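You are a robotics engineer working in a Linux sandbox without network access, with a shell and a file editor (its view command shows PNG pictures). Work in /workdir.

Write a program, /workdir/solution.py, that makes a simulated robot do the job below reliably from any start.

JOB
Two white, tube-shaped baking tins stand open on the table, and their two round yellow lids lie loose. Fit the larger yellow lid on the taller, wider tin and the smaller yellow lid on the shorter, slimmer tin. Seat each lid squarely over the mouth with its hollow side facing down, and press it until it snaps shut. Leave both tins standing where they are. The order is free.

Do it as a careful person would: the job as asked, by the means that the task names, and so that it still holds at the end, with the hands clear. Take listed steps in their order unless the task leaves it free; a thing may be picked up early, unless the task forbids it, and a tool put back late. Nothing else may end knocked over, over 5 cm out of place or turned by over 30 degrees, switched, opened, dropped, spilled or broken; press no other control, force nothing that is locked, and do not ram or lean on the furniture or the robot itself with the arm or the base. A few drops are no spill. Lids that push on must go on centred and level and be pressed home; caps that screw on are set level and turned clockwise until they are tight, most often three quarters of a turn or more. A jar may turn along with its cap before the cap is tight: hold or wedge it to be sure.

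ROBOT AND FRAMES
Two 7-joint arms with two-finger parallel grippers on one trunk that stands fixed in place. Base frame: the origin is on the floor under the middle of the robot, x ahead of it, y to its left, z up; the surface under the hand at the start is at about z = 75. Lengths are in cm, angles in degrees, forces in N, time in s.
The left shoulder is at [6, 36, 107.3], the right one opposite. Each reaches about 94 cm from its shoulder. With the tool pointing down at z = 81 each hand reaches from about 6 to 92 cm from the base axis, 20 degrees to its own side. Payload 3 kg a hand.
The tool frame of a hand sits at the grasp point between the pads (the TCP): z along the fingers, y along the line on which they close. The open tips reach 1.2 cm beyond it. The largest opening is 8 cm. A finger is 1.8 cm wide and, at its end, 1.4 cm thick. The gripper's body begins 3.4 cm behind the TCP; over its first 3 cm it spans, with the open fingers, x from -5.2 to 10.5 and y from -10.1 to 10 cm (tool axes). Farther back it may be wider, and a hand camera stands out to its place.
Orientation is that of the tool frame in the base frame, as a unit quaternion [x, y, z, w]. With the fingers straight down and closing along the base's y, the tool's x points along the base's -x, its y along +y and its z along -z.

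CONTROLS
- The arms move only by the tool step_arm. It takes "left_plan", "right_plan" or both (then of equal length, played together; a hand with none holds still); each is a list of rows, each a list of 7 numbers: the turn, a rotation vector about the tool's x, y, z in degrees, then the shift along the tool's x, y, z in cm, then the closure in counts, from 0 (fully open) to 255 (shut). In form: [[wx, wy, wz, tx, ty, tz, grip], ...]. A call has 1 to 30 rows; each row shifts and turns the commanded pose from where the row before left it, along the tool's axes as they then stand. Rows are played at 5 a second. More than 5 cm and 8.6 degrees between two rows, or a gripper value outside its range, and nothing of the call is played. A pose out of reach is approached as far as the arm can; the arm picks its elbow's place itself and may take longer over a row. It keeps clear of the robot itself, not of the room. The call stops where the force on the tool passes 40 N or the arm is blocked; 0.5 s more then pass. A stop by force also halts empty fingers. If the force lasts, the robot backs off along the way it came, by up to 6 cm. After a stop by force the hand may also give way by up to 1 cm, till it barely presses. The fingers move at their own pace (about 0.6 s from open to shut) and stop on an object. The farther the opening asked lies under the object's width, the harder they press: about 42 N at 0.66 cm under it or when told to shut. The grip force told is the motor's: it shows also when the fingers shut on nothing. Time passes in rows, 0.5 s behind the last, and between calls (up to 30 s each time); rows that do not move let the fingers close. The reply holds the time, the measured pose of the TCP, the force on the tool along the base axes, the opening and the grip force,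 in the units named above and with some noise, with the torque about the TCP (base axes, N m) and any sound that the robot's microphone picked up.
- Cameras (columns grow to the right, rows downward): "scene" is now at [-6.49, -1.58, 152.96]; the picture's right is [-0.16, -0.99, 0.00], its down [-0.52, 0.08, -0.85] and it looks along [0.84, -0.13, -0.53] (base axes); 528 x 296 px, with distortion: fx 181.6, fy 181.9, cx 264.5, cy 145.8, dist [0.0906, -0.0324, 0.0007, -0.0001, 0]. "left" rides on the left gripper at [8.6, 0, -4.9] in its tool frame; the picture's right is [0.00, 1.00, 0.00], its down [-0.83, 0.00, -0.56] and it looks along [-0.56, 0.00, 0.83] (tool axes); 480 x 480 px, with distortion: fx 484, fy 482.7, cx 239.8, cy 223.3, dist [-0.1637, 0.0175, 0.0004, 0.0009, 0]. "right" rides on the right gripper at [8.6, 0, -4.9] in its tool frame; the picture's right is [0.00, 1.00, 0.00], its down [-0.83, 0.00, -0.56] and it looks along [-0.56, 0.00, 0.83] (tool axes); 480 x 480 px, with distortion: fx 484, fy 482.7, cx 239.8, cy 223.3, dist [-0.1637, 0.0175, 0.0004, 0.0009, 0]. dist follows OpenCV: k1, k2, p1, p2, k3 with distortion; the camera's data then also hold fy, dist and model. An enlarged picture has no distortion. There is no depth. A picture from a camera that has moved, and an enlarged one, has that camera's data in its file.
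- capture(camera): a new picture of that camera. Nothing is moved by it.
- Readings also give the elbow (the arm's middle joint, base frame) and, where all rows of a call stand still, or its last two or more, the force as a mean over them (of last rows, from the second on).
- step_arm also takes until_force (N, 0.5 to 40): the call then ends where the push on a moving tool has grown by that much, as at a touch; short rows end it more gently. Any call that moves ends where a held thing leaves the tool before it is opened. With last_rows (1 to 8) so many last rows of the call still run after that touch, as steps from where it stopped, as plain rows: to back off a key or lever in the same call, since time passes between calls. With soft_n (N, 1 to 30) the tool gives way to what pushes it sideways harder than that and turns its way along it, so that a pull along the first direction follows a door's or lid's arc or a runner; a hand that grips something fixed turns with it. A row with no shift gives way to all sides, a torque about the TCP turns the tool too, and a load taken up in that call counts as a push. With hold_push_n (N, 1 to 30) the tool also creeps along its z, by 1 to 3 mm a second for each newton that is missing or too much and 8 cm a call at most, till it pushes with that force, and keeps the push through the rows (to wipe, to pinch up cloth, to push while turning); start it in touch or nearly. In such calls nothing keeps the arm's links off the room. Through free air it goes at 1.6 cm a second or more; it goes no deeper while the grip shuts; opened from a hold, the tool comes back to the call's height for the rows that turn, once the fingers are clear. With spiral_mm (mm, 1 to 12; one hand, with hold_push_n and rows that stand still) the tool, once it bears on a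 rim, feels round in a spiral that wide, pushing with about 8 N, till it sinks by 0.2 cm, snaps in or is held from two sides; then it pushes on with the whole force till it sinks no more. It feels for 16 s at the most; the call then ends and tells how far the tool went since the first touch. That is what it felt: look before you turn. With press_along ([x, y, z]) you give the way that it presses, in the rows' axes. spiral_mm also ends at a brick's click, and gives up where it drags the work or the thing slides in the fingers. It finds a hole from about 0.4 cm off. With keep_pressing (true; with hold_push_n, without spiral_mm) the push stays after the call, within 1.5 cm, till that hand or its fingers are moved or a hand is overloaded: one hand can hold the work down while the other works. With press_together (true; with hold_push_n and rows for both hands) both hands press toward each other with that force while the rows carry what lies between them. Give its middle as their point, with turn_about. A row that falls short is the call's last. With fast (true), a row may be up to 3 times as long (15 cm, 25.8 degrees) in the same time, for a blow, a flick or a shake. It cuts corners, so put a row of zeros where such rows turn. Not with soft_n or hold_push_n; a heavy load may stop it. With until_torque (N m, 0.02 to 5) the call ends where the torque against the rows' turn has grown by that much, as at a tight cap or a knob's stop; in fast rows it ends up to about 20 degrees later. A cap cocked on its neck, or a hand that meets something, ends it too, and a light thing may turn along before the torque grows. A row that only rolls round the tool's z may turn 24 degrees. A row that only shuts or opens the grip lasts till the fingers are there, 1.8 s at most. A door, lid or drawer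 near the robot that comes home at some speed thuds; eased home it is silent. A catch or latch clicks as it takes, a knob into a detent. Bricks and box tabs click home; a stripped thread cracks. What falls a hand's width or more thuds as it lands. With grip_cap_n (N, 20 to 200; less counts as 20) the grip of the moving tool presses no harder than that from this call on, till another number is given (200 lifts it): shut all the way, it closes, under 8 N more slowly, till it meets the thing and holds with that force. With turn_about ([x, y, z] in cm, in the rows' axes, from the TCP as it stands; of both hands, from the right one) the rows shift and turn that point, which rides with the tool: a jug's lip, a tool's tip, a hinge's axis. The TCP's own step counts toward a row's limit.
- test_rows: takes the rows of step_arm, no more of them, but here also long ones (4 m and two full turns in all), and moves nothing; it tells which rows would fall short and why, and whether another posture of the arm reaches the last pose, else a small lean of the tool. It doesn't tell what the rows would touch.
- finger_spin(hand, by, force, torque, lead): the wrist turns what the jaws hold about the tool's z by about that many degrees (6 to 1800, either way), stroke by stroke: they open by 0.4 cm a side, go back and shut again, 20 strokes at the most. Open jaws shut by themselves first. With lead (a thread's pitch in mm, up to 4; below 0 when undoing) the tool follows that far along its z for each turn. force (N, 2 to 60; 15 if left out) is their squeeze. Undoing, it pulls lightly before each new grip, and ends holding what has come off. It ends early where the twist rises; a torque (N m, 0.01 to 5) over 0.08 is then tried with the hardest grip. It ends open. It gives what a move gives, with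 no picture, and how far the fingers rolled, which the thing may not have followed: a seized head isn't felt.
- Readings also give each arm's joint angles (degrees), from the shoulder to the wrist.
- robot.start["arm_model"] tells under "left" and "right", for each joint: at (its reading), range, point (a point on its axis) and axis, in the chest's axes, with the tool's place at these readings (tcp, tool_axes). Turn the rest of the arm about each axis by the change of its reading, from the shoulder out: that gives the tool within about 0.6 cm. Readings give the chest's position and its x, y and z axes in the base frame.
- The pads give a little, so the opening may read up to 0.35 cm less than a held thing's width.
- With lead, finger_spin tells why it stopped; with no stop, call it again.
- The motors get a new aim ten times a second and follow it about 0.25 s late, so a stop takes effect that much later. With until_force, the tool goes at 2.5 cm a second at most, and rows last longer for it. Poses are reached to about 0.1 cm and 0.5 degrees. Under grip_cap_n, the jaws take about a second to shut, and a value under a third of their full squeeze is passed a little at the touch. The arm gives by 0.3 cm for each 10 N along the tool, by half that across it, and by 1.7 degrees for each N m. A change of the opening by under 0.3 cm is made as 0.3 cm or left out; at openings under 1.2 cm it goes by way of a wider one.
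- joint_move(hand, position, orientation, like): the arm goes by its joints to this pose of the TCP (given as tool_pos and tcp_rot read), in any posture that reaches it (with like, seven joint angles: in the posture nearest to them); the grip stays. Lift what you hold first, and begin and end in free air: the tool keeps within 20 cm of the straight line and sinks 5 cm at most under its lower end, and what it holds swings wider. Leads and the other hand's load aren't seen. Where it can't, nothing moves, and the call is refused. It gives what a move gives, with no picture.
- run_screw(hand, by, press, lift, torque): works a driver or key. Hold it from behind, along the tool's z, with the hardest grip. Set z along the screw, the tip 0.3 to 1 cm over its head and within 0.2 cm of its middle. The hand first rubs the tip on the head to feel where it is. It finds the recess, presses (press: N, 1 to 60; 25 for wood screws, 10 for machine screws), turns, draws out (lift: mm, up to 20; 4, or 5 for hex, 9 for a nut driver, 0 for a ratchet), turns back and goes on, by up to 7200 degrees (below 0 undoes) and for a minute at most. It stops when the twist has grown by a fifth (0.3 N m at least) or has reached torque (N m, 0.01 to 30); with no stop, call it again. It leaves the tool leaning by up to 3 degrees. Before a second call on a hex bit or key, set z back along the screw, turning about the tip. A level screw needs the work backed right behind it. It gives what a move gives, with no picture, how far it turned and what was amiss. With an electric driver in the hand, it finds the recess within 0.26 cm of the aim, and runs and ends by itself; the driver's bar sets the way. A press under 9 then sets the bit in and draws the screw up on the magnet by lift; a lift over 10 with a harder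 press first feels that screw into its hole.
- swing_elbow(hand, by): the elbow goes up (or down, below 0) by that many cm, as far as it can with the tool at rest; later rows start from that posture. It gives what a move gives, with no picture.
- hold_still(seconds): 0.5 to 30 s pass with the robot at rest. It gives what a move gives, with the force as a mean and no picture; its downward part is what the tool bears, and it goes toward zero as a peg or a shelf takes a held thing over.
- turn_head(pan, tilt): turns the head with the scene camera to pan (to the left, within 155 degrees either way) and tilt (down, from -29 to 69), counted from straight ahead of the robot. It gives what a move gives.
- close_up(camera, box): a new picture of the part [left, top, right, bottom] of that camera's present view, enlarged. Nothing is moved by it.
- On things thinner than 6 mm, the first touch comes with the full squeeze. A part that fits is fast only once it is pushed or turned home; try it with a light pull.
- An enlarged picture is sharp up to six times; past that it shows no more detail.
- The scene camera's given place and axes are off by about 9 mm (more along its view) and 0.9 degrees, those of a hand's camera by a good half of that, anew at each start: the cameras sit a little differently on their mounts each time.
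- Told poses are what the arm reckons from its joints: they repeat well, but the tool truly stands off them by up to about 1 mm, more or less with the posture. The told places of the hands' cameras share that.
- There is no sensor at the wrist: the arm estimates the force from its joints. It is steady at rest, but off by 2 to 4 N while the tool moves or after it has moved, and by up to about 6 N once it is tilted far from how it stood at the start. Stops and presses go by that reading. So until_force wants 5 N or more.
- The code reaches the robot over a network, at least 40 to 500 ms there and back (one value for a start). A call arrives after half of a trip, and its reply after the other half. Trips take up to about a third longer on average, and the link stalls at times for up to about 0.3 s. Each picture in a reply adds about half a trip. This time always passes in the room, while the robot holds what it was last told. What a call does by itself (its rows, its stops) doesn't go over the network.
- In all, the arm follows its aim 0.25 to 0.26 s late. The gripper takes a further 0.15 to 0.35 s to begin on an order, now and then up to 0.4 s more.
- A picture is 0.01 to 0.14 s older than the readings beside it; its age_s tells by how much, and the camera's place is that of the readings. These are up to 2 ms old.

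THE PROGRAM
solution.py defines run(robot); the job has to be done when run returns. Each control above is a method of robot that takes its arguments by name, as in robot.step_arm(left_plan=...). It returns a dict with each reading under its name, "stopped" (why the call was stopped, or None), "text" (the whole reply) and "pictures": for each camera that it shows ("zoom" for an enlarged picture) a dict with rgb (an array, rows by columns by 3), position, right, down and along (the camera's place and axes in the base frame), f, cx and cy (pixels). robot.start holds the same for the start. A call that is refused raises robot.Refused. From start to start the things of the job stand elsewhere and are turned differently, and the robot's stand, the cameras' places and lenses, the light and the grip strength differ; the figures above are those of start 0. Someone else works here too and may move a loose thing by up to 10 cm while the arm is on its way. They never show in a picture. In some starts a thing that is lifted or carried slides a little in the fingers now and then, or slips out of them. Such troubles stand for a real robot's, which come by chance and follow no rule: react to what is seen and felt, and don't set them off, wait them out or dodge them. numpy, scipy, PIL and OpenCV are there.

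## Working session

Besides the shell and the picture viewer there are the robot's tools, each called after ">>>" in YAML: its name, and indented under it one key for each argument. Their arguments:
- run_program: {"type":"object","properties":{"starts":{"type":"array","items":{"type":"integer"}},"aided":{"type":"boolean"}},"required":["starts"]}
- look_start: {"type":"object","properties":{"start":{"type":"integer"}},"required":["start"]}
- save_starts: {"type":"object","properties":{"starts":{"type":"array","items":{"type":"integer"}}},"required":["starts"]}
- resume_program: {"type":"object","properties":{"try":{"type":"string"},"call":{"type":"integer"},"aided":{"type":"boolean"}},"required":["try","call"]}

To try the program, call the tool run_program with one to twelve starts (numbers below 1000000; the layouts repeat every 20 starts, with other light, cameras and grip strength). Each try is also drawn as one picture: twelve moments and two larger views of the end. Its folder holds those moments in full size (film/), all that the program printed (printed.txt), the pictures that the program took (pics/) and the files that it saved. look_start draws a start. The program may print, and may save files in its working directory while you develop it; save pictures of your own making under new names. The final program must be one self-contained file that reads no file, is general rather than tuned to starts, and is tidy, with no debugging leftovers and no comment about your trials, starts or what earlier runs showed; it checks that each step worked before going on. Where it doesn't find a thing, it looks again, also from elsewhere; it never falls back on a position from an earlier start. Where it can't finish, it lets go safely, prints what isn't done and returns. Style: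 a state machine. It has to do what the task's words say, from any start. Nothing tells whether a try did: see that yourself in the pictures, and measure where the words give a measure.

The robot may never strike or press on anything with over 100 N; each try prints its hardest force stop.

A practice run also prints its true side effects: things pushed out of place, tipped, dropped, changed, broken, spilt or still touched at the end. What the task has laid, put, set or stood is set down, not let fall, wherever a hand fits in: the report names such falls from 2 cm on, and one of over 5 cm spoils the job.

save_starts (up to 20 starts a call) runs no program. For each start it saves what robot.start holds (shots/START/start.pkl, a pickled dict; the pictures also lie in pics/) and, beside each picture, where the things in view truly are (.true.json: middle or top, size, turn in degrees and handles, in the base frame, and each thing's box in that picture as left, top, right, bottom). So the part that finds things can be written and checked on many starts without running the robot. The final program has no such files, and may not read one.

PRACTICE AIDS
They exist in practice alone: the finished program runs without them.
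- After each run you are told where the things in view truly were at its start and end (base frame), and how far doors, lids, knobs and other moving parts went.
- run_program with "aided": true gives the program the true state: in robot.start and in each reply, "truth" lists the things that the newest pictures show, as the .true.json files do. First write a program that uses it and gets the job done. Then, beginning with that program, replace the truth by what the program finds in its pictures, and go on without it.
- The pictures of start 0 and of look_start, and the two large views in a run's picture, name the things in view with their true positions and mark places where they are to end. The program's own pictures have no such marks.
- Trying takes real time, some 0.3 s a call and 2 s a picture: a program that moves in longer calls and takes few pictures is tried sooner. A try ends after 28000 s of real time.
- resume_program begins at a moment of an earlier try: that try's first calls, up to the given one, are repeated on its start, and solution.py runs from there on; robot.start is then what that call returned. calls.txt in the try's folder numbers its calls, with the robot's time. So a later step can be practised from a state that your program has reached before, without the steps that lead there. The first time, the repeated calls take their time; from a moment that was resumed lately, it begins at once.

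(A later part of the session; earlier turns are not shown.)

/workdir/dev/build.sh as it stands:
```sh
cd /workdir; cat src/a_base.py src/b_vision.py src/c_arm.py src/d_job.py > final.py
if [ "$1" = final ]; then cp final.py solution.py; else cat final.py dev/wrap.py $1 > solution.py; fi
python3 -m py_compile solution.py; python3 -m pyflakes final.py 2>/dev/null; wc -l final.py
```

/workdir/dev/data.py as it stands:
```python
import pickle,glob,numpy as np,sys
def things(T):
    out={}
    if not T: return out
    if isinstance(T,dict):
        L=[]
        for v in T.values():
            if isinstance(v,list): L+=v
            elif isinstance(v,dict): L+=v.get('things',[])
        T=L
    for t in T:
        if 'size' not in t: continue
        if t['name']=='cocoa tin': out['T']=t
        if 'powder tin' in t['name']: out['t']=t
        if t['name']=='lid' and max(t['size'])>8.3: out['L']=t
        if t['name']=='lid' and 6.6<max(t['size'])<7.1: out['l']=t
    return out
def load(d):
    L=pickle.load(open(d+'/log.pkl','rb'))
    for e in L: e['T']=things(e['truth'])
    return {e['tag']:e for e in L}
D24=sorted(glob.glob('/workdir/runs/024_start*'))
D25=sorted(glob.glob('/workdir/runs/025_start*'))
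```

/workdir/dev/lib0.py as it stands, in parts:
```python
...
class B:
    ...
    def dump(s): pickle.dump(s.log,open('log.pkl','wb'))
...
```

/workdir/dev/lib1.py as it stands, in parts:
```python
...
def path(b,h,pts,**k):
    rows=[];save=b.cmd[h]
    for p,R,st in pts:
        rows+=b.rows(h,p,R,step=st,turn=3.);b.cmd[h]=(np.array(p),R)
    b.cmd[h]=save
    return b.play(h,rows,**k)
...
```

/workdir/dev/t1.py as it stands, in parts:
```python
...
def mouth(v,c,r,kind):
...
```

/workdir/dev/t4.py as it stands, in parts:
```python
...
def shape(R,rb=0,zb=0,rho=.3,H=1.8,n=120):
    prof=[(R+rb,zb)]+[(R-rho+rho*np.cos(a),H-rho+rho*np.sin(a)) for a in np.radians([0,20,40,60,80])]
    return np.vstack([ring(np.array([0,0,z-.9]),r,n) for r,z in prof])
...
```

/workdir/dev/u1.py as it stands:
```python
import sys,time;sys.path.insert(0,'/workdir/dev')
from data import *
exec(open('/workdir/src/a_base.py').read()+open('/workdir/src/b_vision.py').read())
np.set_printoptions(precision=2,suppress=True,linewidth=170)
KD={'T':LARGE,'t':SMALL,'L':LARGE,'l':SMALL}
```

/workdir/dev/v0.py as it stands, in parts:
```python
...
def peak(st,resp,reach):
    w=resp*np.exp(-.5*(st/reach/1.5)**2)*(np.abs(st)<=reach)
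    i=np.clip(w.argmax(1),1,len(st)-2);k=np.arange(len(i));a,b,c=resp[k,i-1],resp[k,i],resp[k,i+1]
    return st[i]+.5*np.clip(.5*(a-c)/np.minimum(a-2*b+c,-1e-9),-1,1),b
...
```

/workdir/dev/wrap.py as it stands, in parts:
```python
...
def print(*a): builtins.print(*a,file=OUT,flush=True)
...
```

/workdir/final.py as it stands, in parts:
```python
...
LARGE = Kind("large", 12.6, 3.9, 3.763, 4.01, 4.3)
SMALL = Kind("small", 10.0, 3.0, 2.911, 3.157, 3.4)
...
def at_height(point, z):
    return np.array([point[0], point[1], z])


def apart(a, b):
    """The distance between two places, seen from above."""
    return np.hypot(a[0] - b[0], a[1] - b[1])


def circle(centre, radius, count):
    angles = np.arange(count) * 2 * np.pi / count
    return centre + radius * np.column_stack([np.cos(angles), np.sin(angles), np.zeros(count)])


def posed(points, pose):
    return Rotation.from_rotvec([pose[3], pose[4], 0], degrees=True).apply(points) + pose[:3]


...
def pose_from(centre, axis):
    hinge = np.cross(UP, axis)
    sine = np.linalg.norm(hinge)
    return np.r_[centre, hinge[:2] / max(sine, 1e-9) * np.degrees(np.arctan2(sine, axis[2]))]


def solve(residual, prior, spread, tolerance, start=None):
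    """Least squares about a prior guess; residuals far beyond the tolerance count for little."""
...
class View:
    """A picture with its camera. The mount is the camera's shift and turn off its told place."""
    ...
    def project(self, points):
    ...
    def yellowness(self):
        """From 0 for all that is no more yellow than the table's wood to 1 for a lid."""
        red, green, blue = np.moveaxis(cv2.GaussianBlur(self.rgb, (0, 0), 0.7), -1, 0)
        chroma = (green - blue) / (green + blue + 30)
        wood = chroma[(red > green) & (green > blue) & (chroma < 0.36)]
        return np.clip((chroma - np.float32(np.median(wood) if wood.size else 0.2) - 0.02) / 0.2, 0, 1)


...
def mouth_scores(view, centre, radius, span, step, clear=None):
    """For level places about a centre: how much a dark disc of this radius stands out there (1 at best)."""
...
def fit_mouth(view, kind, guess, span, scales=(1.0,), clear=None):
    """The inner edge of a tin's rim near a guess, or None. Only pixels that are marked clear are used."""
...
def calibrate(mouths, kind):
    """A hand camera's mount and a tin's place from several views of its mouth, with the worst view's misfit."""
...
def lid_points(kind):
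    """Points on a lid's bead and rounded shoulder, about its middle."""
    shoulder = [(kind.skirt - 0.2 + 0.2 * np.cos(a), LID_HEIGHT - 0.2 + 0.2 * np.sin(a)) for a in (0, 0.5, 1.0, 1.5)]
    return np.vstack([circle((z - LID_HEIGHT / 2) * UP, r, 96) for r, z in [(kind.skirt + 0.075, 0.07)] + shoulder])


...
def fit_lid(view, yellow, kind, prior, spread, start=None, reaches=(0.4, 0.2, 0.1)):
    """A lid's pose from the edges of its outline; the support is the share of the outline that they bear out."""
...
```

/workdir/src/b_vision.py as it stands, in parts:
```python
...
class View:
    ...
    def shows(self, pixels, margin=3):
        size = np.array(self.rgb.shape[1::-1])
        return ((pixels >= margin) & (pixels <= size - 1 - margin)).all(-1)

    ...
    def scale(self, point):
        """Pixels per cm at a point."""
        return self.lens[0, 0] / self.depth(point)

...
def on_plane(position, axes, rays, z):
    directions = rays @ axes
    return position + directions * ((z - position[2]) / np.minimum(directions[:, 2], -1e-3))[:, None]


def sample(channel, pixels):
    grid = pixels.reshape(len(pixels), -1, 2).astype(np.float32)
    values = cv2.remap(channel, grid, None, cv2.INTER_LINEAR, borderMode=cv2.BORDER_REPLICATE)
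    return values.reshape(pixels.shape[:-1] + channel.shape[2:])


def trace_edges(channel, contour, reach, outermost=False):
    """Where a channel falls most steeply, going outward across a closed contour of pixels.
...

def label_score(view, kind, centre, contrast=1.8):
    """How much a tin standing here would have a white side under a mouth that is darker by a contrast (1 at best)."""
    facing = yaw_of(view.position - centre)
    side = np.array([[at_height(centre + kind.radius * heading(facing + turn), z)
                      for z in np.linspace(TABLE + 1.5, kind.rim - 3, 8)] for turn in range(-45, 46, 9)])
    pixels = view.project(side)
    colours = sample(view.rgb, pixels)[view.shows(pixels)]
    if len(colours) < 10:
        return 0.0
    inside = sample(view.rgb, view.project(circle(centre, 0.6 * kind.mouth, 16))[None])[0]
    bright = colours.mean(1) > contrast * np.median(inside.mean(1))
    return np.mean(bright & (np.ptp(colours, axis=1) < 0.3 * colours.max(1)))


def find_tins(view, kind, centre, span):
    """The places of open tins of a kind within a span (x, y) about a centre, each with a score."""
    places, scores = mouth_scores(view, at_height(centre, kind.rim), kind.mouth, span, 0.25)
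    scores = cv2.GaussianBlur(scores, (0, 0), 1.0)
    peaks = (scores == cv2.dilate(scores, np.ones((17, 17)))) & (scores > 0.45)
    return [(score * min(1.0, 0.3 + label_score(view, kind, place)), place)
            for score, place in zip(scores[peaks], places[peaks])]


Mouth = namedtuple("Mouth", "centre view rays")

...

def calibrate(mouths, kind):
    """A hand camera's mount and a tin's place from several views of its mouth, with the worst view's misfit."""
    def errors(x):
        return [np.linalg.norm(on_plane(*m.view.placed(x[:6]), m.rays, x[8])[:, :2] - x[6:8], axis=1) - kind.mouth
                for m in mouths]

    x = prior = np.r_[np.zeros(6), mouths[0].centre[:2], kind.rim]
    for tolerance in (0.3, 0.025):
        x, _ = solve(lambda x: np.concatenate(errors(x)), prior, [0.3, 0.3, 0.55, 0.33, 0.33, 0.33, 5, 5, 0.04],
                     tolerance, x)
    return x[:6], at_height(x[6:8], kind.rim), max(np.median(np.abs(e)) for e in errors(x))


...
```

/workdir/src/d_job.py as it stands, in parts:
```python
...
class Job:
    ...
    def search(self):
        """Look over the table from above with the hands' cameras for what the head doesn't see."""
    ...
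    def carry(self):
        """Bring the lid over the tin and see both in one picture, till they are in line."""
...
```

View /tmp/m.png

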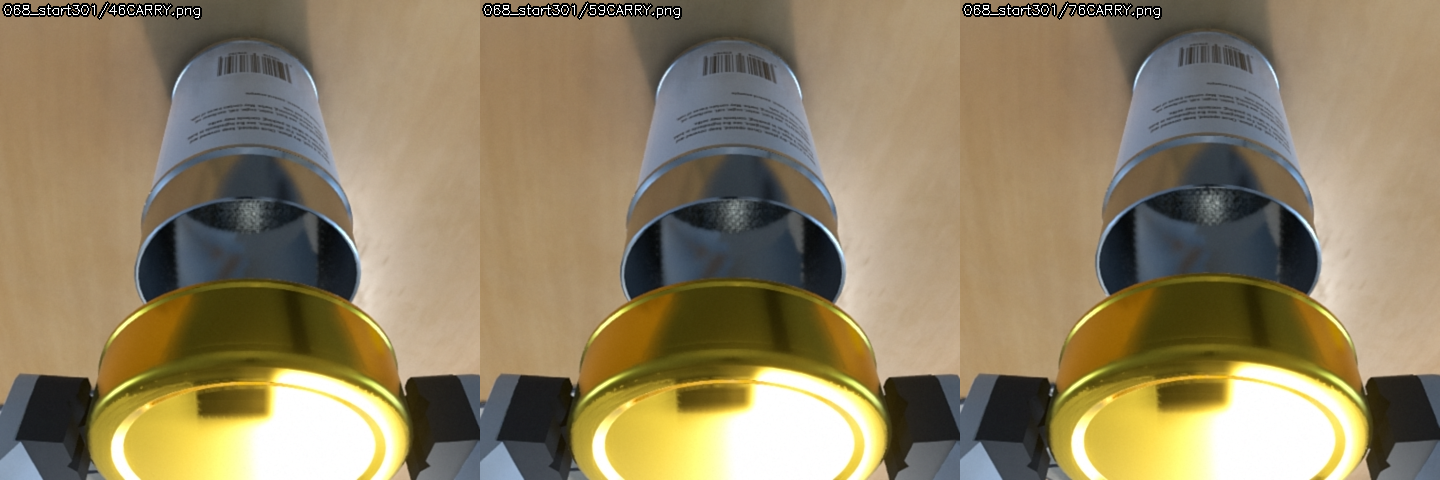

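```bash
cd /workdir && ls dev && cat dev/v9.py | head -40; cat dev/y1.py | head -30
```

```text
brief.sh
build.sh
data.py
e1.py
e10.py
e11.py
e12.py
e13.py
e14.py
e15.py
e16.py
e17.py
e18.py
e2.py
e3.py
e4.py
e5.py
e6.py
e7.py
e8.py
e9.py
kin.py
lib0.py
lib1.py
mk_resume.py
mock.py
mont.py
show.sh
sub.py
t1.py
t2.py
t3.py
t4.py
t5.py
t6.py
t7.py
t8.py
tin.sh
u1.py
u2.py
u3.py
u4.py
u5.py
v0.py
v9.py
w1.py
w2.py
w3.py
wrap.py
x1.py
x2.py
x3.py
x4.py
x5.py
x6.py
x7.py
x8.py
x9.py
y1.py
exec(open('/workdir/dev/u1.py').read())
from multiprocessing import Pool
def one(d):
    out=[];n=0
    try: L=load(d)
    except Exception: return out,0
    tins={};last={}
    for tag,e in list(L.items())[:45]:
        T=e['T'];last.update(T)
        for k in 'Tt':
            if k in T: tins[KD[k]]=at_height(T[k]['centre'],KD[k].rim)
        head=e['cam']=='scene'
        if not e['truth'] or not any(s in tag for s in('SURVEY','SEARCH','MEASURE_LID','INSPECT')): continue
        if (head or 'INSPECT' in tag) and 'dist' in e['pic']: continue
        v=View(e['pic']);t0=time.time();lids=find_lids(v,tins,2.5 if head else 2.0);n+=1
        tol=6 if head else 1.5
        for k in 'Ll':
            f=next((l for l in lids if l.kind is KD[k] and abs(l.pose[0]-66)<36 and abs(l.pose[1])<62),None)
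            t=last.get(k)
            if f is not None and not head and (t is None or apart(f.pose,t['centre'])>tol or abs(f.pose[2]-t['centre'][2])>2):
                out.append(f"{d[14:]} {tag} FALSE {k} {f.pose} {f.support:.2f} true {t and t['centre']} {t and t['tilt']} {k in T}")
            if f is None and k in T and v.shows(v.project(circle(np.array(t['centre']),KD[k].lid,8))).all():
                out.append(f"{d[14:]} {tag} miss {k} {t['centre']} {t['tilt']}")
    return out,n
if __name__=='__main__':
    ds=sorted(sum((glob.glob(f'/workdir/runs/{p}_start*') for p in sys.argv[1:]),[]))
    with Pool(2) as p: R=p.map(one,ds)
    print(sum(n for _,n in R),'views')
    for o,_ in R:
        for l in o[:14]: print(l)

def run(robot):
    sp=Spy(robot);j=Job(sp);a=j.arm;a.mount=MOUNT;j.kind=LARGE;j.waiting=[];j.tins={LARGE:TIN.copy()};j.measured={LARGE:a}
    j.lid=np.r_[TIN,0,0]
    class G:
        def clutter(s,p): return 0
    j.ground=G()
    def show():
        j.inspect();print('   low side yaw',round(yaw_of(axis_of(j.lid))),'off',(j.lid[:2]-TIN[:2]).round(2))
    def high(share,force,slide=0.0):
        up=-heading(yaw_of(axis_of(j.lid)));r=share*4.0
        spot=j.lid_top+r*up+r*np.tan(np.radians(lean_of(j.lid)))*UP
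        def poses_for(yaw,tilt): return [bringing(lowest_tip(tilt),spot+h*UP+slide*(0.5-h)/2*up,yaw,tilt) for h in (0.5,-2.0)]
        above,below=j.easiest(j.approaches(poses_for,j.lid,range(0,42,2),range(-90,91,15)),0.0,own_tin=False)
        a.closure=SHUT;a.travel(above.shifted(3*UP));a.descend(above)
        t=a.move(below,step=0.135,until_force=force)
        print('high',share,force,'tilt',above.tilt,'sank',round(above.place[2]-0.5-a.place[2],2),t,a.reply['left_force'],a.snapped)
        a.move(above,step=1.0)
    try: script(j,a,show,high)
    except Exception: print(traceback.format_exc())
    pickle.dump(sp.log,open('log.pkl','wb'))
    for e in sp.log: cv2.imwrite(e['tag']+'.png',e['pic']['rgb'][:,:,::-1])
```

```bash
cd /workdir && cat dev/u1.py; cat > dev/z1.py <<'EOF'
exec(open('/workdir/dev/u1.py').read())
import re
from multiprocessing import Pool
def dbg(view, kind, guess, span, clear):
    places,scores=mouth_scores(view, guess, kind.mouth, (span, span), 0.1, clear)
    return scores.max(), places.reshape(-1,3)[scores.argmax(),:2]
def one(d):
    out=[]
    try: L=load(d)
    except Exception as ex: return out
    lines=open(d+'/out.txt').read().split('\n')
    tags=list(L)
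    for tag,e in L.items():
        if 'CARRY' not in tag: continue
        n=int(tag[:-5]) if tag[:-5].isdigit() else None
        ln=[l for l in lines if re.match(rf'\d+/{n+1} .. CARRY>[A-Z]',l)]
        if not ln: continue
        l=ln[0]
        m=re.search(r'tin \[([^\]]*)\].*held \[([^\]]*)\] \[([^\]]*)\]',l)
        if not m: continue
        tin,c,ax=[np.array(x.split(),float) for x in m.groups()]
        kind=LARGE if l.split()[1][0]=='T' else SMALL
        side=e['cam'];st=e['state'];R=Rotation.from_quat(st[side+'_tcp_rot']).as_matrix();p=np.array(st[side+'_tool_pos'])
        v=View(e['pic']);yellow=v.yellowness()
        a=np.r_[np.radians(ax),-1];prior=pose_from(p+R@c,R@a)
        lid=fit_lid(v,yellow,kind,prior,[.6,.6,.3,3,3],reaches=(0.8,0.4,0.2,0.1,0.1)).pose
        hidden = cv2.convexHull(v.project(posed(lid_points(kind) * 1.06, lid)).astype(np.int32))
        clear = cv2.fillConvexPoly(np.ones(v.rgb.shape[:2], np.float32), hidden, 0)
        s,pl=dbg(v,kind,at_height(tin,kind.rim),1.5,clear)
        mo=fit_mouth(v,kind,at_height(tin,kind.rim),1.5,clear=clear)
        out.append((s,d[14:],tag,l.split()[1:3],(pl-tin).round(2),None if mo is None else (mo.centre[:2]-tin).round(2)))
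    return out
if __name__=='__main__':
    ds=sorted(sum((glob.glob(f'/workdir/runs/{p}_start*') for p in sys.argv[1:]),[]))
    with Pool(2) as p: R=sum(p.map(one,ds),[])
    R.sort(key=lambda r:r[0])
    print(len(R))
    for r in R[:25]: print(*r)
    print('none:')
    for r in R:
        if r[-1] is None or 'PUT' in r[3][1]: print(*r)
EOF
bash dev/build.sh; time python3 dev/z1.py '05[0-9]' '06[0-9]'
```

```text
import sys,time;sys.path.insert(0,'/workdir/dev')
from data import *
exec(open('/workdir/src/a_base.py').read()+open('/workdir/src/b_vision.py').read())
np.set_printoptions(precision=2,suppress=True,linewidth=170)
KD={'T':LARGE,'t':SMALL,'L':LARGE,'l':SMALL}
1352 final.py
96
0.7592831779928768 068_start446 15CARRY ['Tl', 'CARRY>SEAT'] [0. 0.] None
0.76385924021403 054_start209 46CARRY ['tr', 'CARRY>SEAT'] [ 0.1 -0.2] None
0.7923808779035296 056_start209 32CARRY ['tr', 'CARRY>SEAT'] [ 0.2 -0.2] None
0.7944345951080323 068_start466 15CARRY ['Tl', 'CARRY>SEAT'] [-0.1 -0.2] None
0.8044027848677202 068_start308 32CARRY ['tr', 'CARRY>SEAT'] [0.1 0.5] None
0.8044429960704985 068_start301 46CARRY ['tr', 'CARRY>PUT_DOWN'] [-1.3 -0.1] None
0.8050177437918526 068_start301 59CARRY ['tr', 'CARRY>PUT_DOWN'] [-1.2 -0.1] None
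0.8085959083155582 055_start215 32CARRY ['tr', 'CARRY>SEAT'] [ 0.9 -0.2] None
0.8202943299946032 068_start302 40CARRY ['tr', 'CARRY>SEAT'] [ 0.6 -0.4] [ 0.76 -0.26]
0.8302955627441406 068_start301 76CARRY ['tr', 'CARRY>SEAT'] [-0.2  0.1] [0.04 0.21]
0.838034364912245 054_start202 31CARRY ['tr', 'CARRY>SEAT'] [ 0.2 -0.3] None
0.8402773009406196 068_start300 42CARRY ['tr', 'CARRY>SEAT'] [ 0.1 -0.2] None
0.8512787289089627 055_start217 29CARRY ['Tl', 'CARRY>SEAT'] [-0.8  0.4] [-0.98  0.34]
0.8591346740722656 055_start211 32CARRY ['tr', 'CARRY>SEAT'] [0. 0.] [0.2  0.14]
0.8591575622558594 054_start207 15CARRY ['Tl', 'CARRY>SEAT'] [0.4 0.4] None
0.8594358232286241 056_start249 32CARRY ['tr', 'CARRY>SEAT'] [-0.2 -0.3] None
0.860755983988444 054_start201 32CARRY ['tr', 'CARRY>SEAT'] [0.3 0.1] None
0.8638555302339441 068_start309 15CARRY ['Tl', 'CARRY>SEAT'] [ 0.  -0.1] None
0.8800032615661622 068_start446 36CARRY ['tr', 'CARRY>SEAT'] [0.3 0.3] None
0.8830010096232096 068_start305 14CARRY ['Tl', 'CARRY>SEAT'] [-0.2  0.1] [-0.04 -0.05]
0.8990524693539268 056_start209 15CARRY ['Tl', 'CARRY>SEAT'] [0.8 0.2] [0.69 0.07]
0.9000308354695638 055_start210 23CARRY ['Tl', 'CARRY>SEAT'] [-0.6 -0.1] None
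0.904521624247233 056_start225 35CARRY ['Tl', 'CARRY>SEAT'] [ 0.9 -0.2] [ 0.89 -0.16]
0.9067360162734985 054_start203 22CARRY ['Tr', 'CARRY>SEAT'] [-0.3  0.4] [-0.    0.29]
0.9083314471774631 066_start426 23CARRY ['Tl', 'CARRY>SEAT'] [-0.6 -0.2] [-0.26 -0.2 ]
none:
0.7592831779928768 068_start446 15CARRY ['Tl', 'CARRY>SEAT'] [0. 0.] None
0.76385924021403 054_start209 46CARRY ['tr', 'CARRY>SEAT'] [ 0.1 -0.2] None
0.7923808779035296 056_start209 32CARRY ['tr', 'CARRY>SEAT'] [ 0.2 -0.2] None
0.7944345951080323 068_start466 15CARRY ['Tl', 'CARRY>SEAT'] [-0.1 -0.2] None
0.8044027848677202 068_start308 32CARRY ['tr', 'CARRY>SEAT'] [0.1 0.5] None
0.8044429960704985 068_start301 46CARRY ['tr', 'CARRY>PUT_DOWN'] [-1.3 -0.1] None
0.8050177437918526 068_start301 59CARRY ['tr', 'CARRY>PUT_DOWN'] [-1.2 -0.1] None
0.8085959083155582 055_start215 32CARRY ['tr', 'CARRY>SEAT'] [ 0.9 -0.2] None
0.838034364912245 054_start202 31CARRY ['tr', 'CARRY>SEAT'] [ 0.2 -0.3] None
0.8402773009406196 068_start300 42CARRY ['tr', 'CARRY>SEAT'] [ 0.1 -0.2] None
0.8591575622558594 054_start207 15CARRY ['Tl', 'CARRY>SEAT'] [0.4 0.4] None
0.8594358232286241 056_start249 32CARRY ['tr', 'CARRY>SEAT'] [-0.2 -0.3] None
0.860755983988444 054_start201 32CARRY ['tr', 'CARRY>SEAT'] [0.3 0.1] None
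0.8638555302339441 068_start309 15CARRY ['Tl', 'CARRY>SEAT'] [ 0.  -0.1] None
0.8800032615661622 068_start446 36CARRY ['tr', 'CARRY>SEAT'] [0.3 0.3] None
0.9000308354695638 055_start210 23CARRY ['Tl', 'CARRY>SEAT'] [-0.6 -0.1] None
0.9099771711561415 054_start205 21CARRY ['Tl', 'CARRY>SEAT'] [0.  0.2] None
0.9171855324193051 061_start246 31CARRY ['Tl', 'CARRY>SEAT'] [0.1 0.1] None
0.9175723791122437 054_start200 15CARRY ['Tr', 'CARRY>SEAT'] [ 0.1 -0.1] None
0.9202401778277229 066_start286 15CARRY ['Tl', 'CARRY>SEAT'] [ 0.5 -0.3] None
0.9280298457426184 061_start286 15CARRY ['Tl', 'CARRY>SEAT'] [ 0.5 -0.3] None
0.931315541267395 068_start307 32CARRY ['tr', 'CARRY>SEAT'] [-0.3 -0.6] None
0.9373753196314761 054_start207 32CARRY ['tr', 'CARRY>SEAT'] [ 0.5 -0.2] None
0.9431751039293077 056_start246 15CARRY ['Tl', 'CARRY>SEAT'] [-0.1 -0.1] None
0.944038572765532 056_start206 21CARRY ['Tl', 'CARRY>SEAT'] [0.  0.3] None
0.9483257532119751 054_start200 32CARRY ['tr', 'CARRY>SEAT'] [-0.3 -0.2] None
0.9623594845042509 055_start219 31CARRY ['Tr', 'CARRY>SEAT'] [-0.2 -0.2] None
0.964090559217665 054_start205 38CARRY ['tr', 'CARRY>SEAT'] [-0.7  0.2] None
0.9654197692871094 054_start206 15CARRY ['Tl', 'CARRY>SEAT'] [0.  0.4] None
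0.9904996086569393 068_start466 38CARRY ['tr', 'CARRY>SEAT'] [-0.6 -0.1] None
0.9938187003135681 055_start219 52CARRY ['tr', 'CARRY>SEAT'] [-0.2  0. ] None
0.995279873118681 056_start266 36CARRY ['tr', 'CARRY>SEAT'] [-0.4  0. ] None
0.9958532969156901 066_start366 15CARRY ['Tl', 'CARRY>SEAT'] [0. 0.] None
1.0 055_start211 15CARRY ['Tl', 'CARRY>SEAT'] [-0.5  0.1] None
1.0 055_start214 32CARRY ['tr', 'CARRY>SEAT'] [-0.7 -0.8] None
1.0 055_start218 15CARRY ['Tl', 'CARRY>SEAT'] [-0.1  0.3] None
1.0 056_start226 15CARRY ['Tl', 'CARRY>SEAT'] [-0.8  0.3] None
1.0 061_start226 15CARRY ['Tl', 'CARRY>SEAT'] [-0.8  0.3] None
1.0 068_start226 23CARRY ['Tl', 'CARRY>SEAT'] [-0.9  0.3] None
1.0 068_start304 14CARRY ['Tl', 'CARRY>SEAT'] [0.5 0. ] None
real	0m3.349s
user	0m3.940s
sys	0m1.544s
```

```bash
cd /workdir && cat > dev/z2.py <<'EOF'
# cache of CARRY cases with the mount recomputed
exec(open('/workdir/dev/u1.py').read())
import re,pickle
from multiprocessing import Pool
def one(d):
    out=[]
    try: L=load(d)
    except Exception as ex: return out
    lines=open(d+'/out.txt').read().split('\n')
    tags=list(L);mounts={};prev=0
    for l in lines:
        m=re.match(r'\d+/(\d+) (.)(.) (\w+)>(\w+)(.*)',l)
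        if not m: continue
        n=int(m[1]);kind=LARGE if m[2]=='T' else SMALL;side=m[3];pics=[L[t] for t in tags[prev:n]];tg=tags[prev:n];prev=n
        if m[4]=='MEASURE_TIN' and m[5]=='PLAN':
            tin=at_height(np.array(re.search(r'tin \[([^\]]*)\]',l)[1].split(),float),kind.rim)
            first=[e for e in pics if 'dist' in e['pic']][0]
            mo=fit_mouth(View(first['pic']),kind,tin,3.0,(0.95,1.0,1.05))
            if mo is None: continue
            mouths=[mo];mount,c,mis=calibrate(mouths,kind)
            for e in pics:
                if 'dist' in e['pic']: continue
                mo=fit_mouth(View(e['pic'],mount),kind,c,1.5,(0.96,1.0,1.04))
                if mo is not None: mouths.append(mo);mount,c,mis=calibrate(mouths,kind)
            if apart(c,tin)<0.1: mounts[side]=mount
            else: mounts.pop(side,None)
        if m[4]=='CARRY' and pics and side in mounts:
            q=re.search(r'tin \[([^\]]*)\].*held \[([^\]]*)\] \[([^\]]*)\]',l)
            if not q or m[5] not in('SEAT','PUT_DOWN','CARRY'): continue
            tin,c,ax=[np.array(x.split(),float) for x in q.groups()]
            e=pics[-1];s=e['cam'];st=e['state'];R=Rotation.from_quat(st[s+'_tcp_rot']).as_matrix();p=np.array(st[s+'_tool_pos'])
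            lid=pose_from(p+R@c,R@np.r_[np.radians(ax),-1])
            out.append(dict(name=d[14:]+' '+tg[-1],kind=kind.name,next=m[5],pic=e['pic'],mount=mounts[side],tin=at_height(tin,kind.rim),lid=lid))
    return out
if __name__=='__main__':
    ds=sorted(sum((glob.glob(f'/workdir/runs/{p}_start*') for p in sys.argv[1:]),[]))
    with Pool(2) as p: R=sum(p.map(one,ds),[])
    print(len(R));pickle.dump(R,open('/tmp/carry.pkl','wb'))
EOF
time python3 dev/z2.py '03[0-9]' '04[0-9]' '05[0-9]' '06[0-9]'
cat > dev/z3.py <<'EOF'
exec(open('/workdir/dev/u1.py').read())
import pickle
R=pickle.load(open('/tmp/carry.pkl','rb'));out=[]
for r in R:
    kind=LARGE if r['kind']=='large' else SMALL
    v=View(r['pic'],r['mount'])
    hidden = cv2.convexHull(v.project(posed(lid_points(kind) * 1.06, r['lid'])).astype(np.int32))
    clear = cv2.fillConvexPoly(np.ones(v.rgb.shape[:2], np.float32), hidden, 0)
    places,scores=mouth_scores(v, r['tin'], kind.mouth, (1.5,1.5), 0.1, clear)
    d=np.linalg.norm(places[...,:2]-r['tin'][:2],axis=-1)
    mo=fit_mouth(v,kind,r['tin'],1.5,clear=clear)
    out.append((round(scores[d<.35].max()-scores[d>.6].max(),2),round(scores[d<.35].max(),2),r['name'],r['kind'],r['next'],(places.reshape(-1,3)[scores.argmax()]-r['tin'])[:2],None if mo is None else (mo.centre-r['tin'])[:2]))
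out.sort(key=lambda o:o[0])
for o in out[:20]: print(*o)
print('bad');[print(*o) for o in out if o[-1] is None or np.linalg.norm(o[-1])>.1]
EOF
python3 dev/z3.py
```

```text
148
-0.3 -0.1 045_start110 11CARRY large PUT_DOWN [-1.2 -0.5] None
-0.21 -0.04 049_start131 15CARRY large PUT_DOWN [ 0.3 -1.4] None
-0.1 0.21 045_start118 23CARRY large PUT_DOWN [ 1.2 -0.1] None
-0.09 0.75 068_start301 46CARRY small PUT_DOWN [-1.3 -0.3] None
-0.08 0.74 068_start301 59CARRY small PUT_DOWN [-1.3 -0.3] None
0.02 0.83 068_start301 76CARRY small SEAT [-0.3 -0.1] [ 0. -0.]
0.04 0.85 054_start201 32CARRY small SEAT [-0.2 -0.2] [-0.  0.]
0.04 0.8 054_start202 31CARRY small SEAT [-0.1 -0.2] [-0.  0.]
0.04 0.82 056_start249 32CARRY small SEAT [-0.1 -0.1] [0. 0.]
0.05 0.92 055_start217 29CARRY large SEAT [-0.3  0. ] [ 0. -0.]
0.06 0.83 045_start115 39CARRY small SEAT [ 0.  -0.3] [0. 0.]
0.07 0.89 049_start131 32CARRY large SEAT [ 0.  -0.1] [0.01 0.  ]
0.07 0.84 055_start215 32CARRY small SEAT [0.  0.1] [-0.  0.]
0.11 0.88 056_start209 32CARRY small SEAT [-0.2 -0.1] [0. 0.]
0.11 0.86 068_start302 40CARRY small SEAT [-0.2 -0.2] [-0. -0.]
0.13 0.82 049_start122 51CARRY small SEAT [-0.2 -0.1] [0. 0.]
0.14 0.9 032_start102 45CARRY small SEAT [-0.2 -0.2] [ 0. -0.]
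0.14 0.9 054_start209 46CARRY small SEAT [-0.2  0.1] [-0. -0.]
0.14 0.86 055_start211 32CARRY small SEAT [-0.1 -0.2] [-0.  0.]
0.15 0.94 032_start102 20CARRY large SEAT [ 0.1 -0.1] [ 0. -0.]
bad
-0.3 -0.1 045_start110 11CARRY large PUT_DOWN [-1.2 -0.5] None
-0.21 -0.04 049_start131 15CARRY large PUT_DOWN [ 0.3 -1.4] None
-0.1 0.21 045_start118 23CARRY large PUT_DOWN [ 1.2 -0.1] None
-0.09 0.75 068_start301 46CARRY small PUT_DOWN [-1.3 -0.3] None
-0.08 0.74 068_start301 59CARRY small PUT_DOWN [-1.3 -0.3] None
real	0m16.999s
user	0m23.591s
sys	0m2.398s
```

```bash
cd /workdir && cat dev/sub.py && python3 - <<'EOF'
import sys;sys.path.insert(0,'dev')
from sub import sub
s=open('src/b_vision.py').read()
a=s.index('Mouth = namedtuple');b=s.index('def calibrate')
new='''Mouth = namedtuple("Mouth", "centre view rays support")


def trace_mouth(view, centre, radius, radius_spread, clear):
    """The round edge with a dark inside that lies nearest to a level circle."""
    darkness, shape = -np.log(view.rgb[:, :, 2] + 15), np.r_[centre[:2], radius]
    for reach in (0.3, 0.15, 0.1):
        contour = view.project(circle(at_height(shape, centre[2]), shape[2], 90))
        edges, _, steepness = trace_edges(darkness, contour, reach * view.scale(centre))
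        seen = view.shows(contour)
        if clear is not None:
            seen &= sample(clear, contour[None])[0] > 0.5
        if seen.sum() < 20:
            return Mouth(centre, view, None, 0.0)
        rays = view.rays(edges[seen & (steepness >= 0.3 * np.median(steepness[seen]))])
        points = on_plane(view.position, view.axes, rays, centre[2])[:, :2]
        shape, errors = solve(lambda s: np.linalg.norm(points - s[:2], axis=1) - s[2],
                              np.r_[shape[:2], radius], [1, 1, radius_spread], reach / 4)
    good = np.abs(errors) < 0.07
    return Mouth(at_height(shape, centre[2]), view, rays[good], good.sum() / seen.sum())


def fit_mouth(view, kind, guess, span, scales=(1.0,), clear=None):
    """The inner edge of a tin's rim near a guess, or None. Only pixels that are marked clear are used."""
    trials = [(mouth_scores(view, guess, kind.mouth * s, (span, span), 0.1, clear), s) for s in scales]
    (places, scores), scale = max(trials, key=lambda trial: trial[0][1].max())
    mouths = [trace_mouth(view, place, kind.mouth * scale, 0.1 if len(scales) > 1 else 0.02, clear)
              for score, place in peaks(places, scores, 9)[:4] if score > scores.max() - 0.25]
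    return max((mouth for mouth in mouths if mouth.support > 0.6), key=lambda mouth: mouth.support, default=None)


'''
s=s[:a]+new+s[b:]
s=s.replace('''def label_score(view''','''def peaks(places, scores, size):
    """The scores, with their places, that are fair and the highest in a square about them; the best first."""
    highest = (scores == cv2.dilate(scores, np.ones((size, size)))) & (scores > 0.45)
    return sorted(zip(scores[highest], places[highest]), key=lambda peak: -peak[0])


def label_score(view''',1)
s=s.replace('''    scores = cv2.GaussianBlur(scores, (0, 0), 1.0)
    peaks = (scores == cv2.dilate(scores, np.ones((17, 17)))) & (scores > 0.45)
    return [(score * min(1.0, 0.3 + label_score(view, kind, place)), place)
            for score, place in zip(scores[peaks], places[peaks])]
''','''    return [(score * min(1.0, 0.3 + label_score(view, kind, place)), place)
            for score, place in peaks(places, cv2.GaussianBlur(scores, (0, 0), 1.0), 17)]
''')
open('src/b_vision.py','w').write(s)
EOF
cat > dev/z3.py <<'EOF'
exec(open('/workdir/dev/u1.py').read())
import pickle
R=pickle.load(open('/tmp/carry.pkl','rb'));out=[]
for r in R:
    kind=LARGE if r['kind']=='large' else SMALL
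    v=View(r['pic'],r['mount'])
    hidden = cv2.convexHull(v.project(posed(lid_points(kind) * 1.06, r['lid'])).astype(np.int32))
    clear = cv2.fillConvexPoly(np.ones(v.rgb.shape[:2], np.float32), hidden, 0)
    places,scores=mouth_scores(v, r['tin'], kind.mouth, (1.5,1.5), 0.1, clear)
    ms=[trace_mouth(v,p,kind.mouth,.02,clear) for s,p in peaks(places,scores,9)[:4] if s>scores.max()-.25]
    right=max([m.support for m in ms if apart(m.centre,r['tin'])<.1],default=0);wrong=max([m.support for m in ms if apart(m.centre,r['tin'])>=.1],default=0)
    mo=fit_mouth(v,kind,r['tin'],1.5,clear=clear)
    out.append((round(right-wrong,2),round(right,2),round(wrong,2),len(ms),r['name'],r['kind'],r['next'],None if mo is None else (mo.centre-r['tin'])[:2]))
out.sort(key=lambda o:o[0])
for o in out[:20]: print(*o)
print('bad');[print(*o) for o in out if o[-1] is None or np.linalg.norm(o[-1])>.1]
print(sorted(o[1] for o in out)[:20])
EOF
python3 dev/z3.py
```

```text
def sub(path, old, new):
    path='/workdir/src/'+path
    s=open(path).read()
    assert s.count(old)==1, (path, old, s.count(old))
    open(path,'w').write(s.replace(old,new))
0 0 0 0 045_start110 11CARRY large PUT_DOWN None
0 0 0 0 045_start118 23CARRY large PUT_DOWN None
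0 0 0 0 049_start131 15CARRY large PUT_DOWN None
0.38 0.96 0.58 2 055_start218 32CARRY small SEAT [0. 0.]
0.41 0.92 0.51 2 049_start117 48CARRY small SEAT [-0. -0.]
0.42 0.92 0.5 2 040_start83 40CARRY small SEAT [ 0.01 -0.  ]
0.42 0.9 0.48 2 054_start202 31CARRY small SEAT [-0.  0.]
0.42 0.94 0.52 2 056_start249 32CARRY small SEAT [0. 0.]
0.43 0.92 0.48 2 036_start108 22CARRY large SEAT [-0.01 -0.  ]
0.43 0.95 0.53 2 055_start217 29CARRY large SEAT [ 0. -0.]
0.43 0.9 0.47 2 068_start304 31CARRY small SEAT [-0.  0.]
0.44 0.9 0.47 2 040_start107 36CARRY small SEAT [0. 0.]
0.44 0.91 0.47 2 054_start201 32CARRY small SEAT [-0.  0.]
0.44 0.9 0.46 2 068_start302 40CARRY small SEAT [-0. -0.]
0.45 0.87 0.42 3 045_start115 39CARRY small SEAT [0. 0.]
0.45 0.94 0.48 2 045_start118 57CARRY small SEAT [-0. -0.]
0.45 0.91 0.45 2 055_start215 32CARRY small SEAT [-0.  0.]
0.45 1.0 0.55 2 055_start219 52CARRY small SEAT [0.01 0.  ]
0.45 0.96 0.51 2 068_start446 15CARRY large SEAT [0. 0.]
0.46 0.92 0.46 2 043_start108 25CARRY large SEAT [ 0. -0.]
bad
0 0 0 0 045_start110 11CARRY large PUT_DOWN None
0 0 0 0 045_start118 23CARRY large PUT_DOWN None
0 0 0 0 049_start131 15CARRY large PUT_DOWN None
[0, 0, 0, np.float64(0.81), np.float64(0.82), np.float64(0.83), np.float64(0.87), np.float64(0.87), np.float64(0.88), np.float64(0.88), np.float64(0.88), np.float64(0.9), np.float64(0.9), np.float64(0.9), np.float64(0.9), np.float64(0.9), np.float64(0.9), np.float64(0.9), np.float64(0.91), np.float64(0.91)]
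```

```bash
cd /workdir && cat > dev/z4.py <<'EOF'
exec(open('/workdir/dev/u1.py').read())
import re,pickle
from multiprocessing import Pool
def one(d):
    out=[]
    try: L=load(d)
    except Exception as ex: return out
    lines=open(d+'/out.txt').read().split('\n')
    tags=list(L);prev=0;last={}
    for l in lines:
        m=re.match(r'\d+/(\d+) (.)(.) (\w+)>(\w+)(.*)',l)
        if not m: continue
        n=int(m[1]);kind=LARGE if m[2]=='T' else SMALL;side=m[3];pics=[L[t] for t in tags[prev:n]];tg=tags[prev:n];prev=n
        q=re.search(r'tin \[([^\]]*)\]',l)
        if m[4]=='MEASURE_TIN' and m[5]=='PLAN' and m[2] in last and pics:
            tin=at_height(np.array(q[1].split(),float),kind.rim)
            first=pics[0];t0=time.time()
            mo=fit_mouth(View(first['pic']),kind,last[m[2]],12.0,(0.95,1.0,1.05))
            t0=time.time()-t0
            if mo is None: out.append((0,d[14:],tg[0],'first none'));continue
            sup=[round(float(mo.support),2)];off=apart(mo.centre,tin)
            mouths=[mo];mount,c,mis=calibrate(mouths,kind)
            for e in pics:
                if 'dist' in e['pic']: continue
                mo=fit_mouth(View(e['pic'],mount),kind,c,1.5,(0.96,1.0,1.04))
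                sup.append(0 if mo is None else round(float(mo.support),2))
                if mo is not None: mouths.append(mo);mount,c,mis=calibrate(mouths,kind)
            out.append((min(sup),d[14:],tg[0],sup,round(off,2),round(apart(c,tin),3),round(mis,3),round(t0,2)))
        if q: last[m[2]]=at_height(np.array(q[1].split(),float),kind.rim)
    return out
if __name__=='__main__':
    ds=sorted(sum((glob.glob(f'/workdir/runs/{p}_start*') for p in sys.argv[1:]),[]))
    with Pool(2) as p: R=sum(p.map(one,ds),[])
    R.sort(key=lambda r:r[0]);print(len(R))
    for r in R[:15]: print(*r)
    print('far');[print(*r) for r in R if len(r)>5 and (r[5]>.06 or r[6]>.03)]
EOF
time python3 dev/z4.py '04[0-9]' '05[0-9]' '06[0-9]'
```

```text
167
0.74 068_start466 29MEASURE_TIN [0.99, 0.88, 0.83, 0.74] 0.21 0.006 0.017 0.04
0.78 044_start91 30MEASURE_TIN [1.0, 0.9, 0.88, 0.78] 0.09 0.003 0.02 0.05
0.78 068_start303 02MEASURE_TIN [0.78, 0.86, 0.86, 0.82] 0.14 0.001 0.056 0.04
0.79 054_start202 22MEASURE_TIN [0.87, 0.89, 0.9, 0.79] 0.51 0.004 0.039 0.05
0.79 054_start203 30MEASURE_TIN [0.88, 0.84, 0.89, 0.79] 0.29 0.004 0.026 0.05
0.79 054_start205 29MEASURE_TIN [1.0, 0.96, 0.88, 0.79] 0.51 0.002 0.013 0.05
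0.79 068_start226 33MEASURE_TIN [0.99, 0.91, 0.91, 0.79] 0.5 0.005 0.011 0.05
0.79 068_start301 50MEASURE_TIN [0.98, 0.89, 0.9, 0.79] 0.22 0.003 0.015 0.06
0.8 042_start94 23MEASURE_TIN [0.91, 0.94, 0.89, 0.8] 0.67 0.004 0.026 0.06
0.8 042_start94 39MEASURE_TIN [0.82, 0.94, 0.89, 0.8] 0.65 0.006 0.028 0.06
0.8 045_start115 23MEASURE_TIN [1.0, 0.9, 0.89, 0.8] 0.18 0.003 0.015 0.06
0.8 049_start131 40MEASURE_TIN [1.0, 0.88, 0.91, 0.8] 0.53 0.005 0.014 0.05
0.8 068_start300 33MEASURE_TIN [0.92, 0.88, 0.91, 0.8] 0.28 0.005 0.013 0.06
0.8 068_start301 37MEASURE_TIN [0.97, 0.88, 0.87, 0.8] 0.19 0.005 0.018 0.06
0.81 040_start83 23MEASURE_TIN [0.86, 0.81, 0.93, 0.82] 0.48 0.005 0.016 0.05
far
0.78 068_start303 02MEASURE_TIN [0.78, 0.86, 0.86, 0.82] 0.14 0.001 0.056 0.04
0.79 054_start202 22MEASURE_TIN [0.87, 0.89, 0.9, 0.79] 0.51 0.004 0.039 0.05
0.81 045_start118 44MEASURE_TIN [0.96, 0.91, 0.88, 0.81] 0.34 0.003 0.031 0.05
0.81 049_start131 19MEASURE_TIN [0.92, 0.81, 0.91, 0.83] 0.22 0.006 0.034 0.05
0.82 049_start131 02MEASURE_TIN [0.92, 0.86, 0.9, 0.82] 0.23 0.003 0.032 0.06
0.82 054_start204 02MEASURE_TIN [0.84, 0.83, 0.94, 0.82] 0.6 0.004 0.031 0.06
0.83 049_start131 51MEASURE_TIN [0.98, 0.83, 0.98, 0.91] 0.22 0.005 0.046 0.05
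0.83 055_start211 02MEASURE_TIN [0.88, 0.89, 0.92, 0.83] 0.4 0.006 0.042 0.06
0.83 055_start216 02MEASURE_TIN [0.93, 0.87, 0.93, 0.83] 0.79 0.004 0.038 0.05
0.83 068_start304 22MEASURE_TIN [0.94, 0.89, 0.89, 0.83] 0.42 0.002 0.045 0.05
0.84 054_start201 02MEASURE_TIN [0.96, 0.84, 0.93, 0.87] 0.75 0.005 0.031 0.06
0.84 055_start213 02MEASURE_TIN [0.9, 0.9, 0.91, 0.84] 0.26 0.002 0.032 0.05
0.86 054_start203 02MEASURE_TIN [0.86, 0.97, 0.99, 0.92] 0.44 0.003 0.032 0.06
0.86 055_start215 02MEASURE_TIN [1.0, 0.88, 0.97, 0.86] 0.8 0.006 0.036 0.05
0.87 055_start219 02MEASURE_TIN [0.88, 0.87, 0.91, 0.89] 0.11 0.005 0.043 0.06
0.87 068_start300 02MEASURE_TIN [0.89, 0.91, 0.87, 0.91] 0.4 0.005 0.04 0.06
0.88 056_start249 02MEASURE_TIN [0.94, 0.97, 0.88, 0.92] 1.07 0.005 0.045 0.05
0.89 046_start117 09MEASURE_TIN [1.0, 0.97, 0.98, 0.89] 0.98 0.003 0.039 0.06
0.89 048_start117 02MEASURE_TIN [1.0, 0.97, 0.98, 0.89] 0.98 0.004 0.041 0.06
0.89 049_start117 02MEASURE_TIN [1.0, 0.97, 0.98, 0.89] 0.98 0.006 0.049 0.06
0.9 045_start117 09MEASURE_TIN [1.0, 0.98, 0.98, 0.9] 0.97 0.003 0.041 0.07
0.9 054_start205 02MEASURE_TIN [0.9, 0.98, 0.99, 1.0] 0.22 0.006 0.046 0.05
0.9 055_start219 39MEASURE_TIN [1.0, 0.97, 0.9, 0.92] 0.14 0.004 0.043 0.05
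0.91 042_start108 60MEASURE_TIN [1.0, 0.97, 0.91, 0.91] 0.97 0.003 0.042 0.05
0.91 056_start229 02MEASURE_TIN [0.98, 0.99, 0.91, 0.94] 0.45 0.003 0.049 0.05
0.91 056_start246 59MEASURE_TIN [1.0, 0.98, 0.91, 0.92] 0.67 0.004 0.038 0.05
0.91 066_start366 02MEASURE_TIN [0.91, 1.0, 1.0, 0.96] 0.43 0.004 0.032 0.06
0.93 061_start265 02MEASURE_TIN [0.93, 1.0, 1.0, 1.0] 0.49 0.002 0.042 0.05
0.93 061_start286 02MEASURE_TIN [0.93, 0.98, 0.99, 1.0] 0.42 0.003 0.046 0.05
0.93 066_start286 02MEASURE_TIN [0.93, 0.98, 0.99, 1.0] 0.43 0.003 0.041 0.05
0.94 061_start245 02MEASURE_TIN [0.94, 0.98, 0.96, 1.0] 0.57 0.004 0.036 0.05
0.96 061_start246 02MEASURE_TIN [0.96, 0.99, 0.99, 1.0] 0.41 0.005 0.045 0.05
0.96 066_start246 02MEASURE_TIN [0.96, 0.99, 0.99, 1.0] 0.43 0.005 0.045 0.06
real	0m13.436s
user	0m24.405s
sys	0m1.864s
```

```bash
cd /workdir && sed -e "s|out.append((min(sup).*|E=[np.linalg.norm(on_plane(*m.view.placed(mount),m.rays,kind.rim)[:,:2]-c[:2],axis=1)-kind.mouth for m in mouths];out.append((-mis,d[14:],tg[0],np.array([np.median(e) for e in E])*10,np.array([np.median(abs(e-np.median(e))) for e in E])*10,mount))|" -e "/print('far')/d" dev/z4.py > dev/z5.py; python3 dev/z5.py '04[0-9]' '05[0-9]' '06[0-9]'
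```

```text
167
-0.05607643374380089 068_start303 02MEASURE_TIN [-0.55  0.02  0.02  0.02] [0.19 0.03 0.03 0.08] [-0.17 -0.16  0.42 -0.18  0.46  0.14]
-0.04897310460982607 056_start229 02MEASURE_TIN [-0.46 -0.04  0.03  0.12] [0.32 0.1  0.09 0.09] [-0.04 -0.54 -0.04 -0.3   0.05 -0.07]
-0.04881704582278057 049_start117 02MEASURE_TIN [-0.49 -0.02  0.01  0.08] [0.4  0.04 0.03 0.05] [-0.71 -0.35 -0.29 -0.25 -0.5  -0.13]
-0.046491015349974685 061_start286 02MEASURE_TIN [-0.45  0.02 -0.06 -0.04] [0.29 0.13 0.08 0.09] [ 0.12 -0.21 -1.    0.04  0.14 -0.01]
-0.045810168568406695 054_start205 02MEASURE_TIN [-0.4  -0.05 -0.21 -0.05] [0.2  0.11 0.15 0.12] [-0.16 -0.11 -0.83 -0.13 -0.08  0.01]
-0.045784306003220365 049_start131 51MEASURE_TIN [-0.47  0.02 -0.02  0.01] [0.44 0.05 0.04 0.08] [-0.16 -0.32 -0.09 -0.38  0.    0.07]
-0.0454570435598054 068_start304 22MEASURE_TIN [-0.49  0.04 -0.03  0.04] [0.4  0.05 0.04 0.06] [ 0.24 -0.13 -0.09  0.05  0.13 -0.11]
-0.04519444641048631 066_start246 02MEASURE_TIN [-0.48 -0.1  -0.06  0.01] [0.52 0.3  0.29 0.14] [-0.09 -0.14 -0.73 -0.81 -0.19 -0.63]
-0.04515593885168112 056_start249 02MEASURE_TIN [-0.47  0.12 -0.08  0.01] [0.31 0.04 0.04 0.05] [-0.01  0.47 -0.14 -0.57  0.19 -0.02]
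-0.044809853988187154 061_start246 02MEASURE_TIN [-0.5  -0.09 -0.05 -0.  ] [0.48 0.29 0.29 0.17] [-0.07 -0.14 -0.72 -0.81 -0.27 -0.62]
-0.04261921169998395 055_start219 02MEASURE_TIN [-0.4  -0.04  0.03  0.03] [0.17 0.06 0.04 0.04] [ 0.07  0.12 -1.22  0.18  0.09  0.28]
-0.04261676425587635 055_start219 39MEASURE_TIN [-0.42 -0.01  0.01 -0.01] [0.28 0.04 0.03 0.05] [ 0.03  0.12 -1.19  0.21  0.21  0.19]
-0.042010789379496094 042_start108 60MEASURE_TIN [-0.39  0.09  0.04  0.01] [0.16 0.11 0.14 0.08] [ 0.49 -0.23  0.07  0.4   0.55  0.12]
-0.04196473146147728 055_start211 02MEASURE_TIN [-0.42  0.03 -0.01  0.08] [0.36 0.06 0.06 0.04] [-0.05  0.07  0.84 -0.23 -0.21  0.23]
-0.041872891362736864 061_start265 02MEASURE_TIN [-0.25  0.04 -0.02 -0.04] [0.42 0.06 0.07 0.08] [-0.22 -0.11 -0.23  0.5   0.59  0.25]
```

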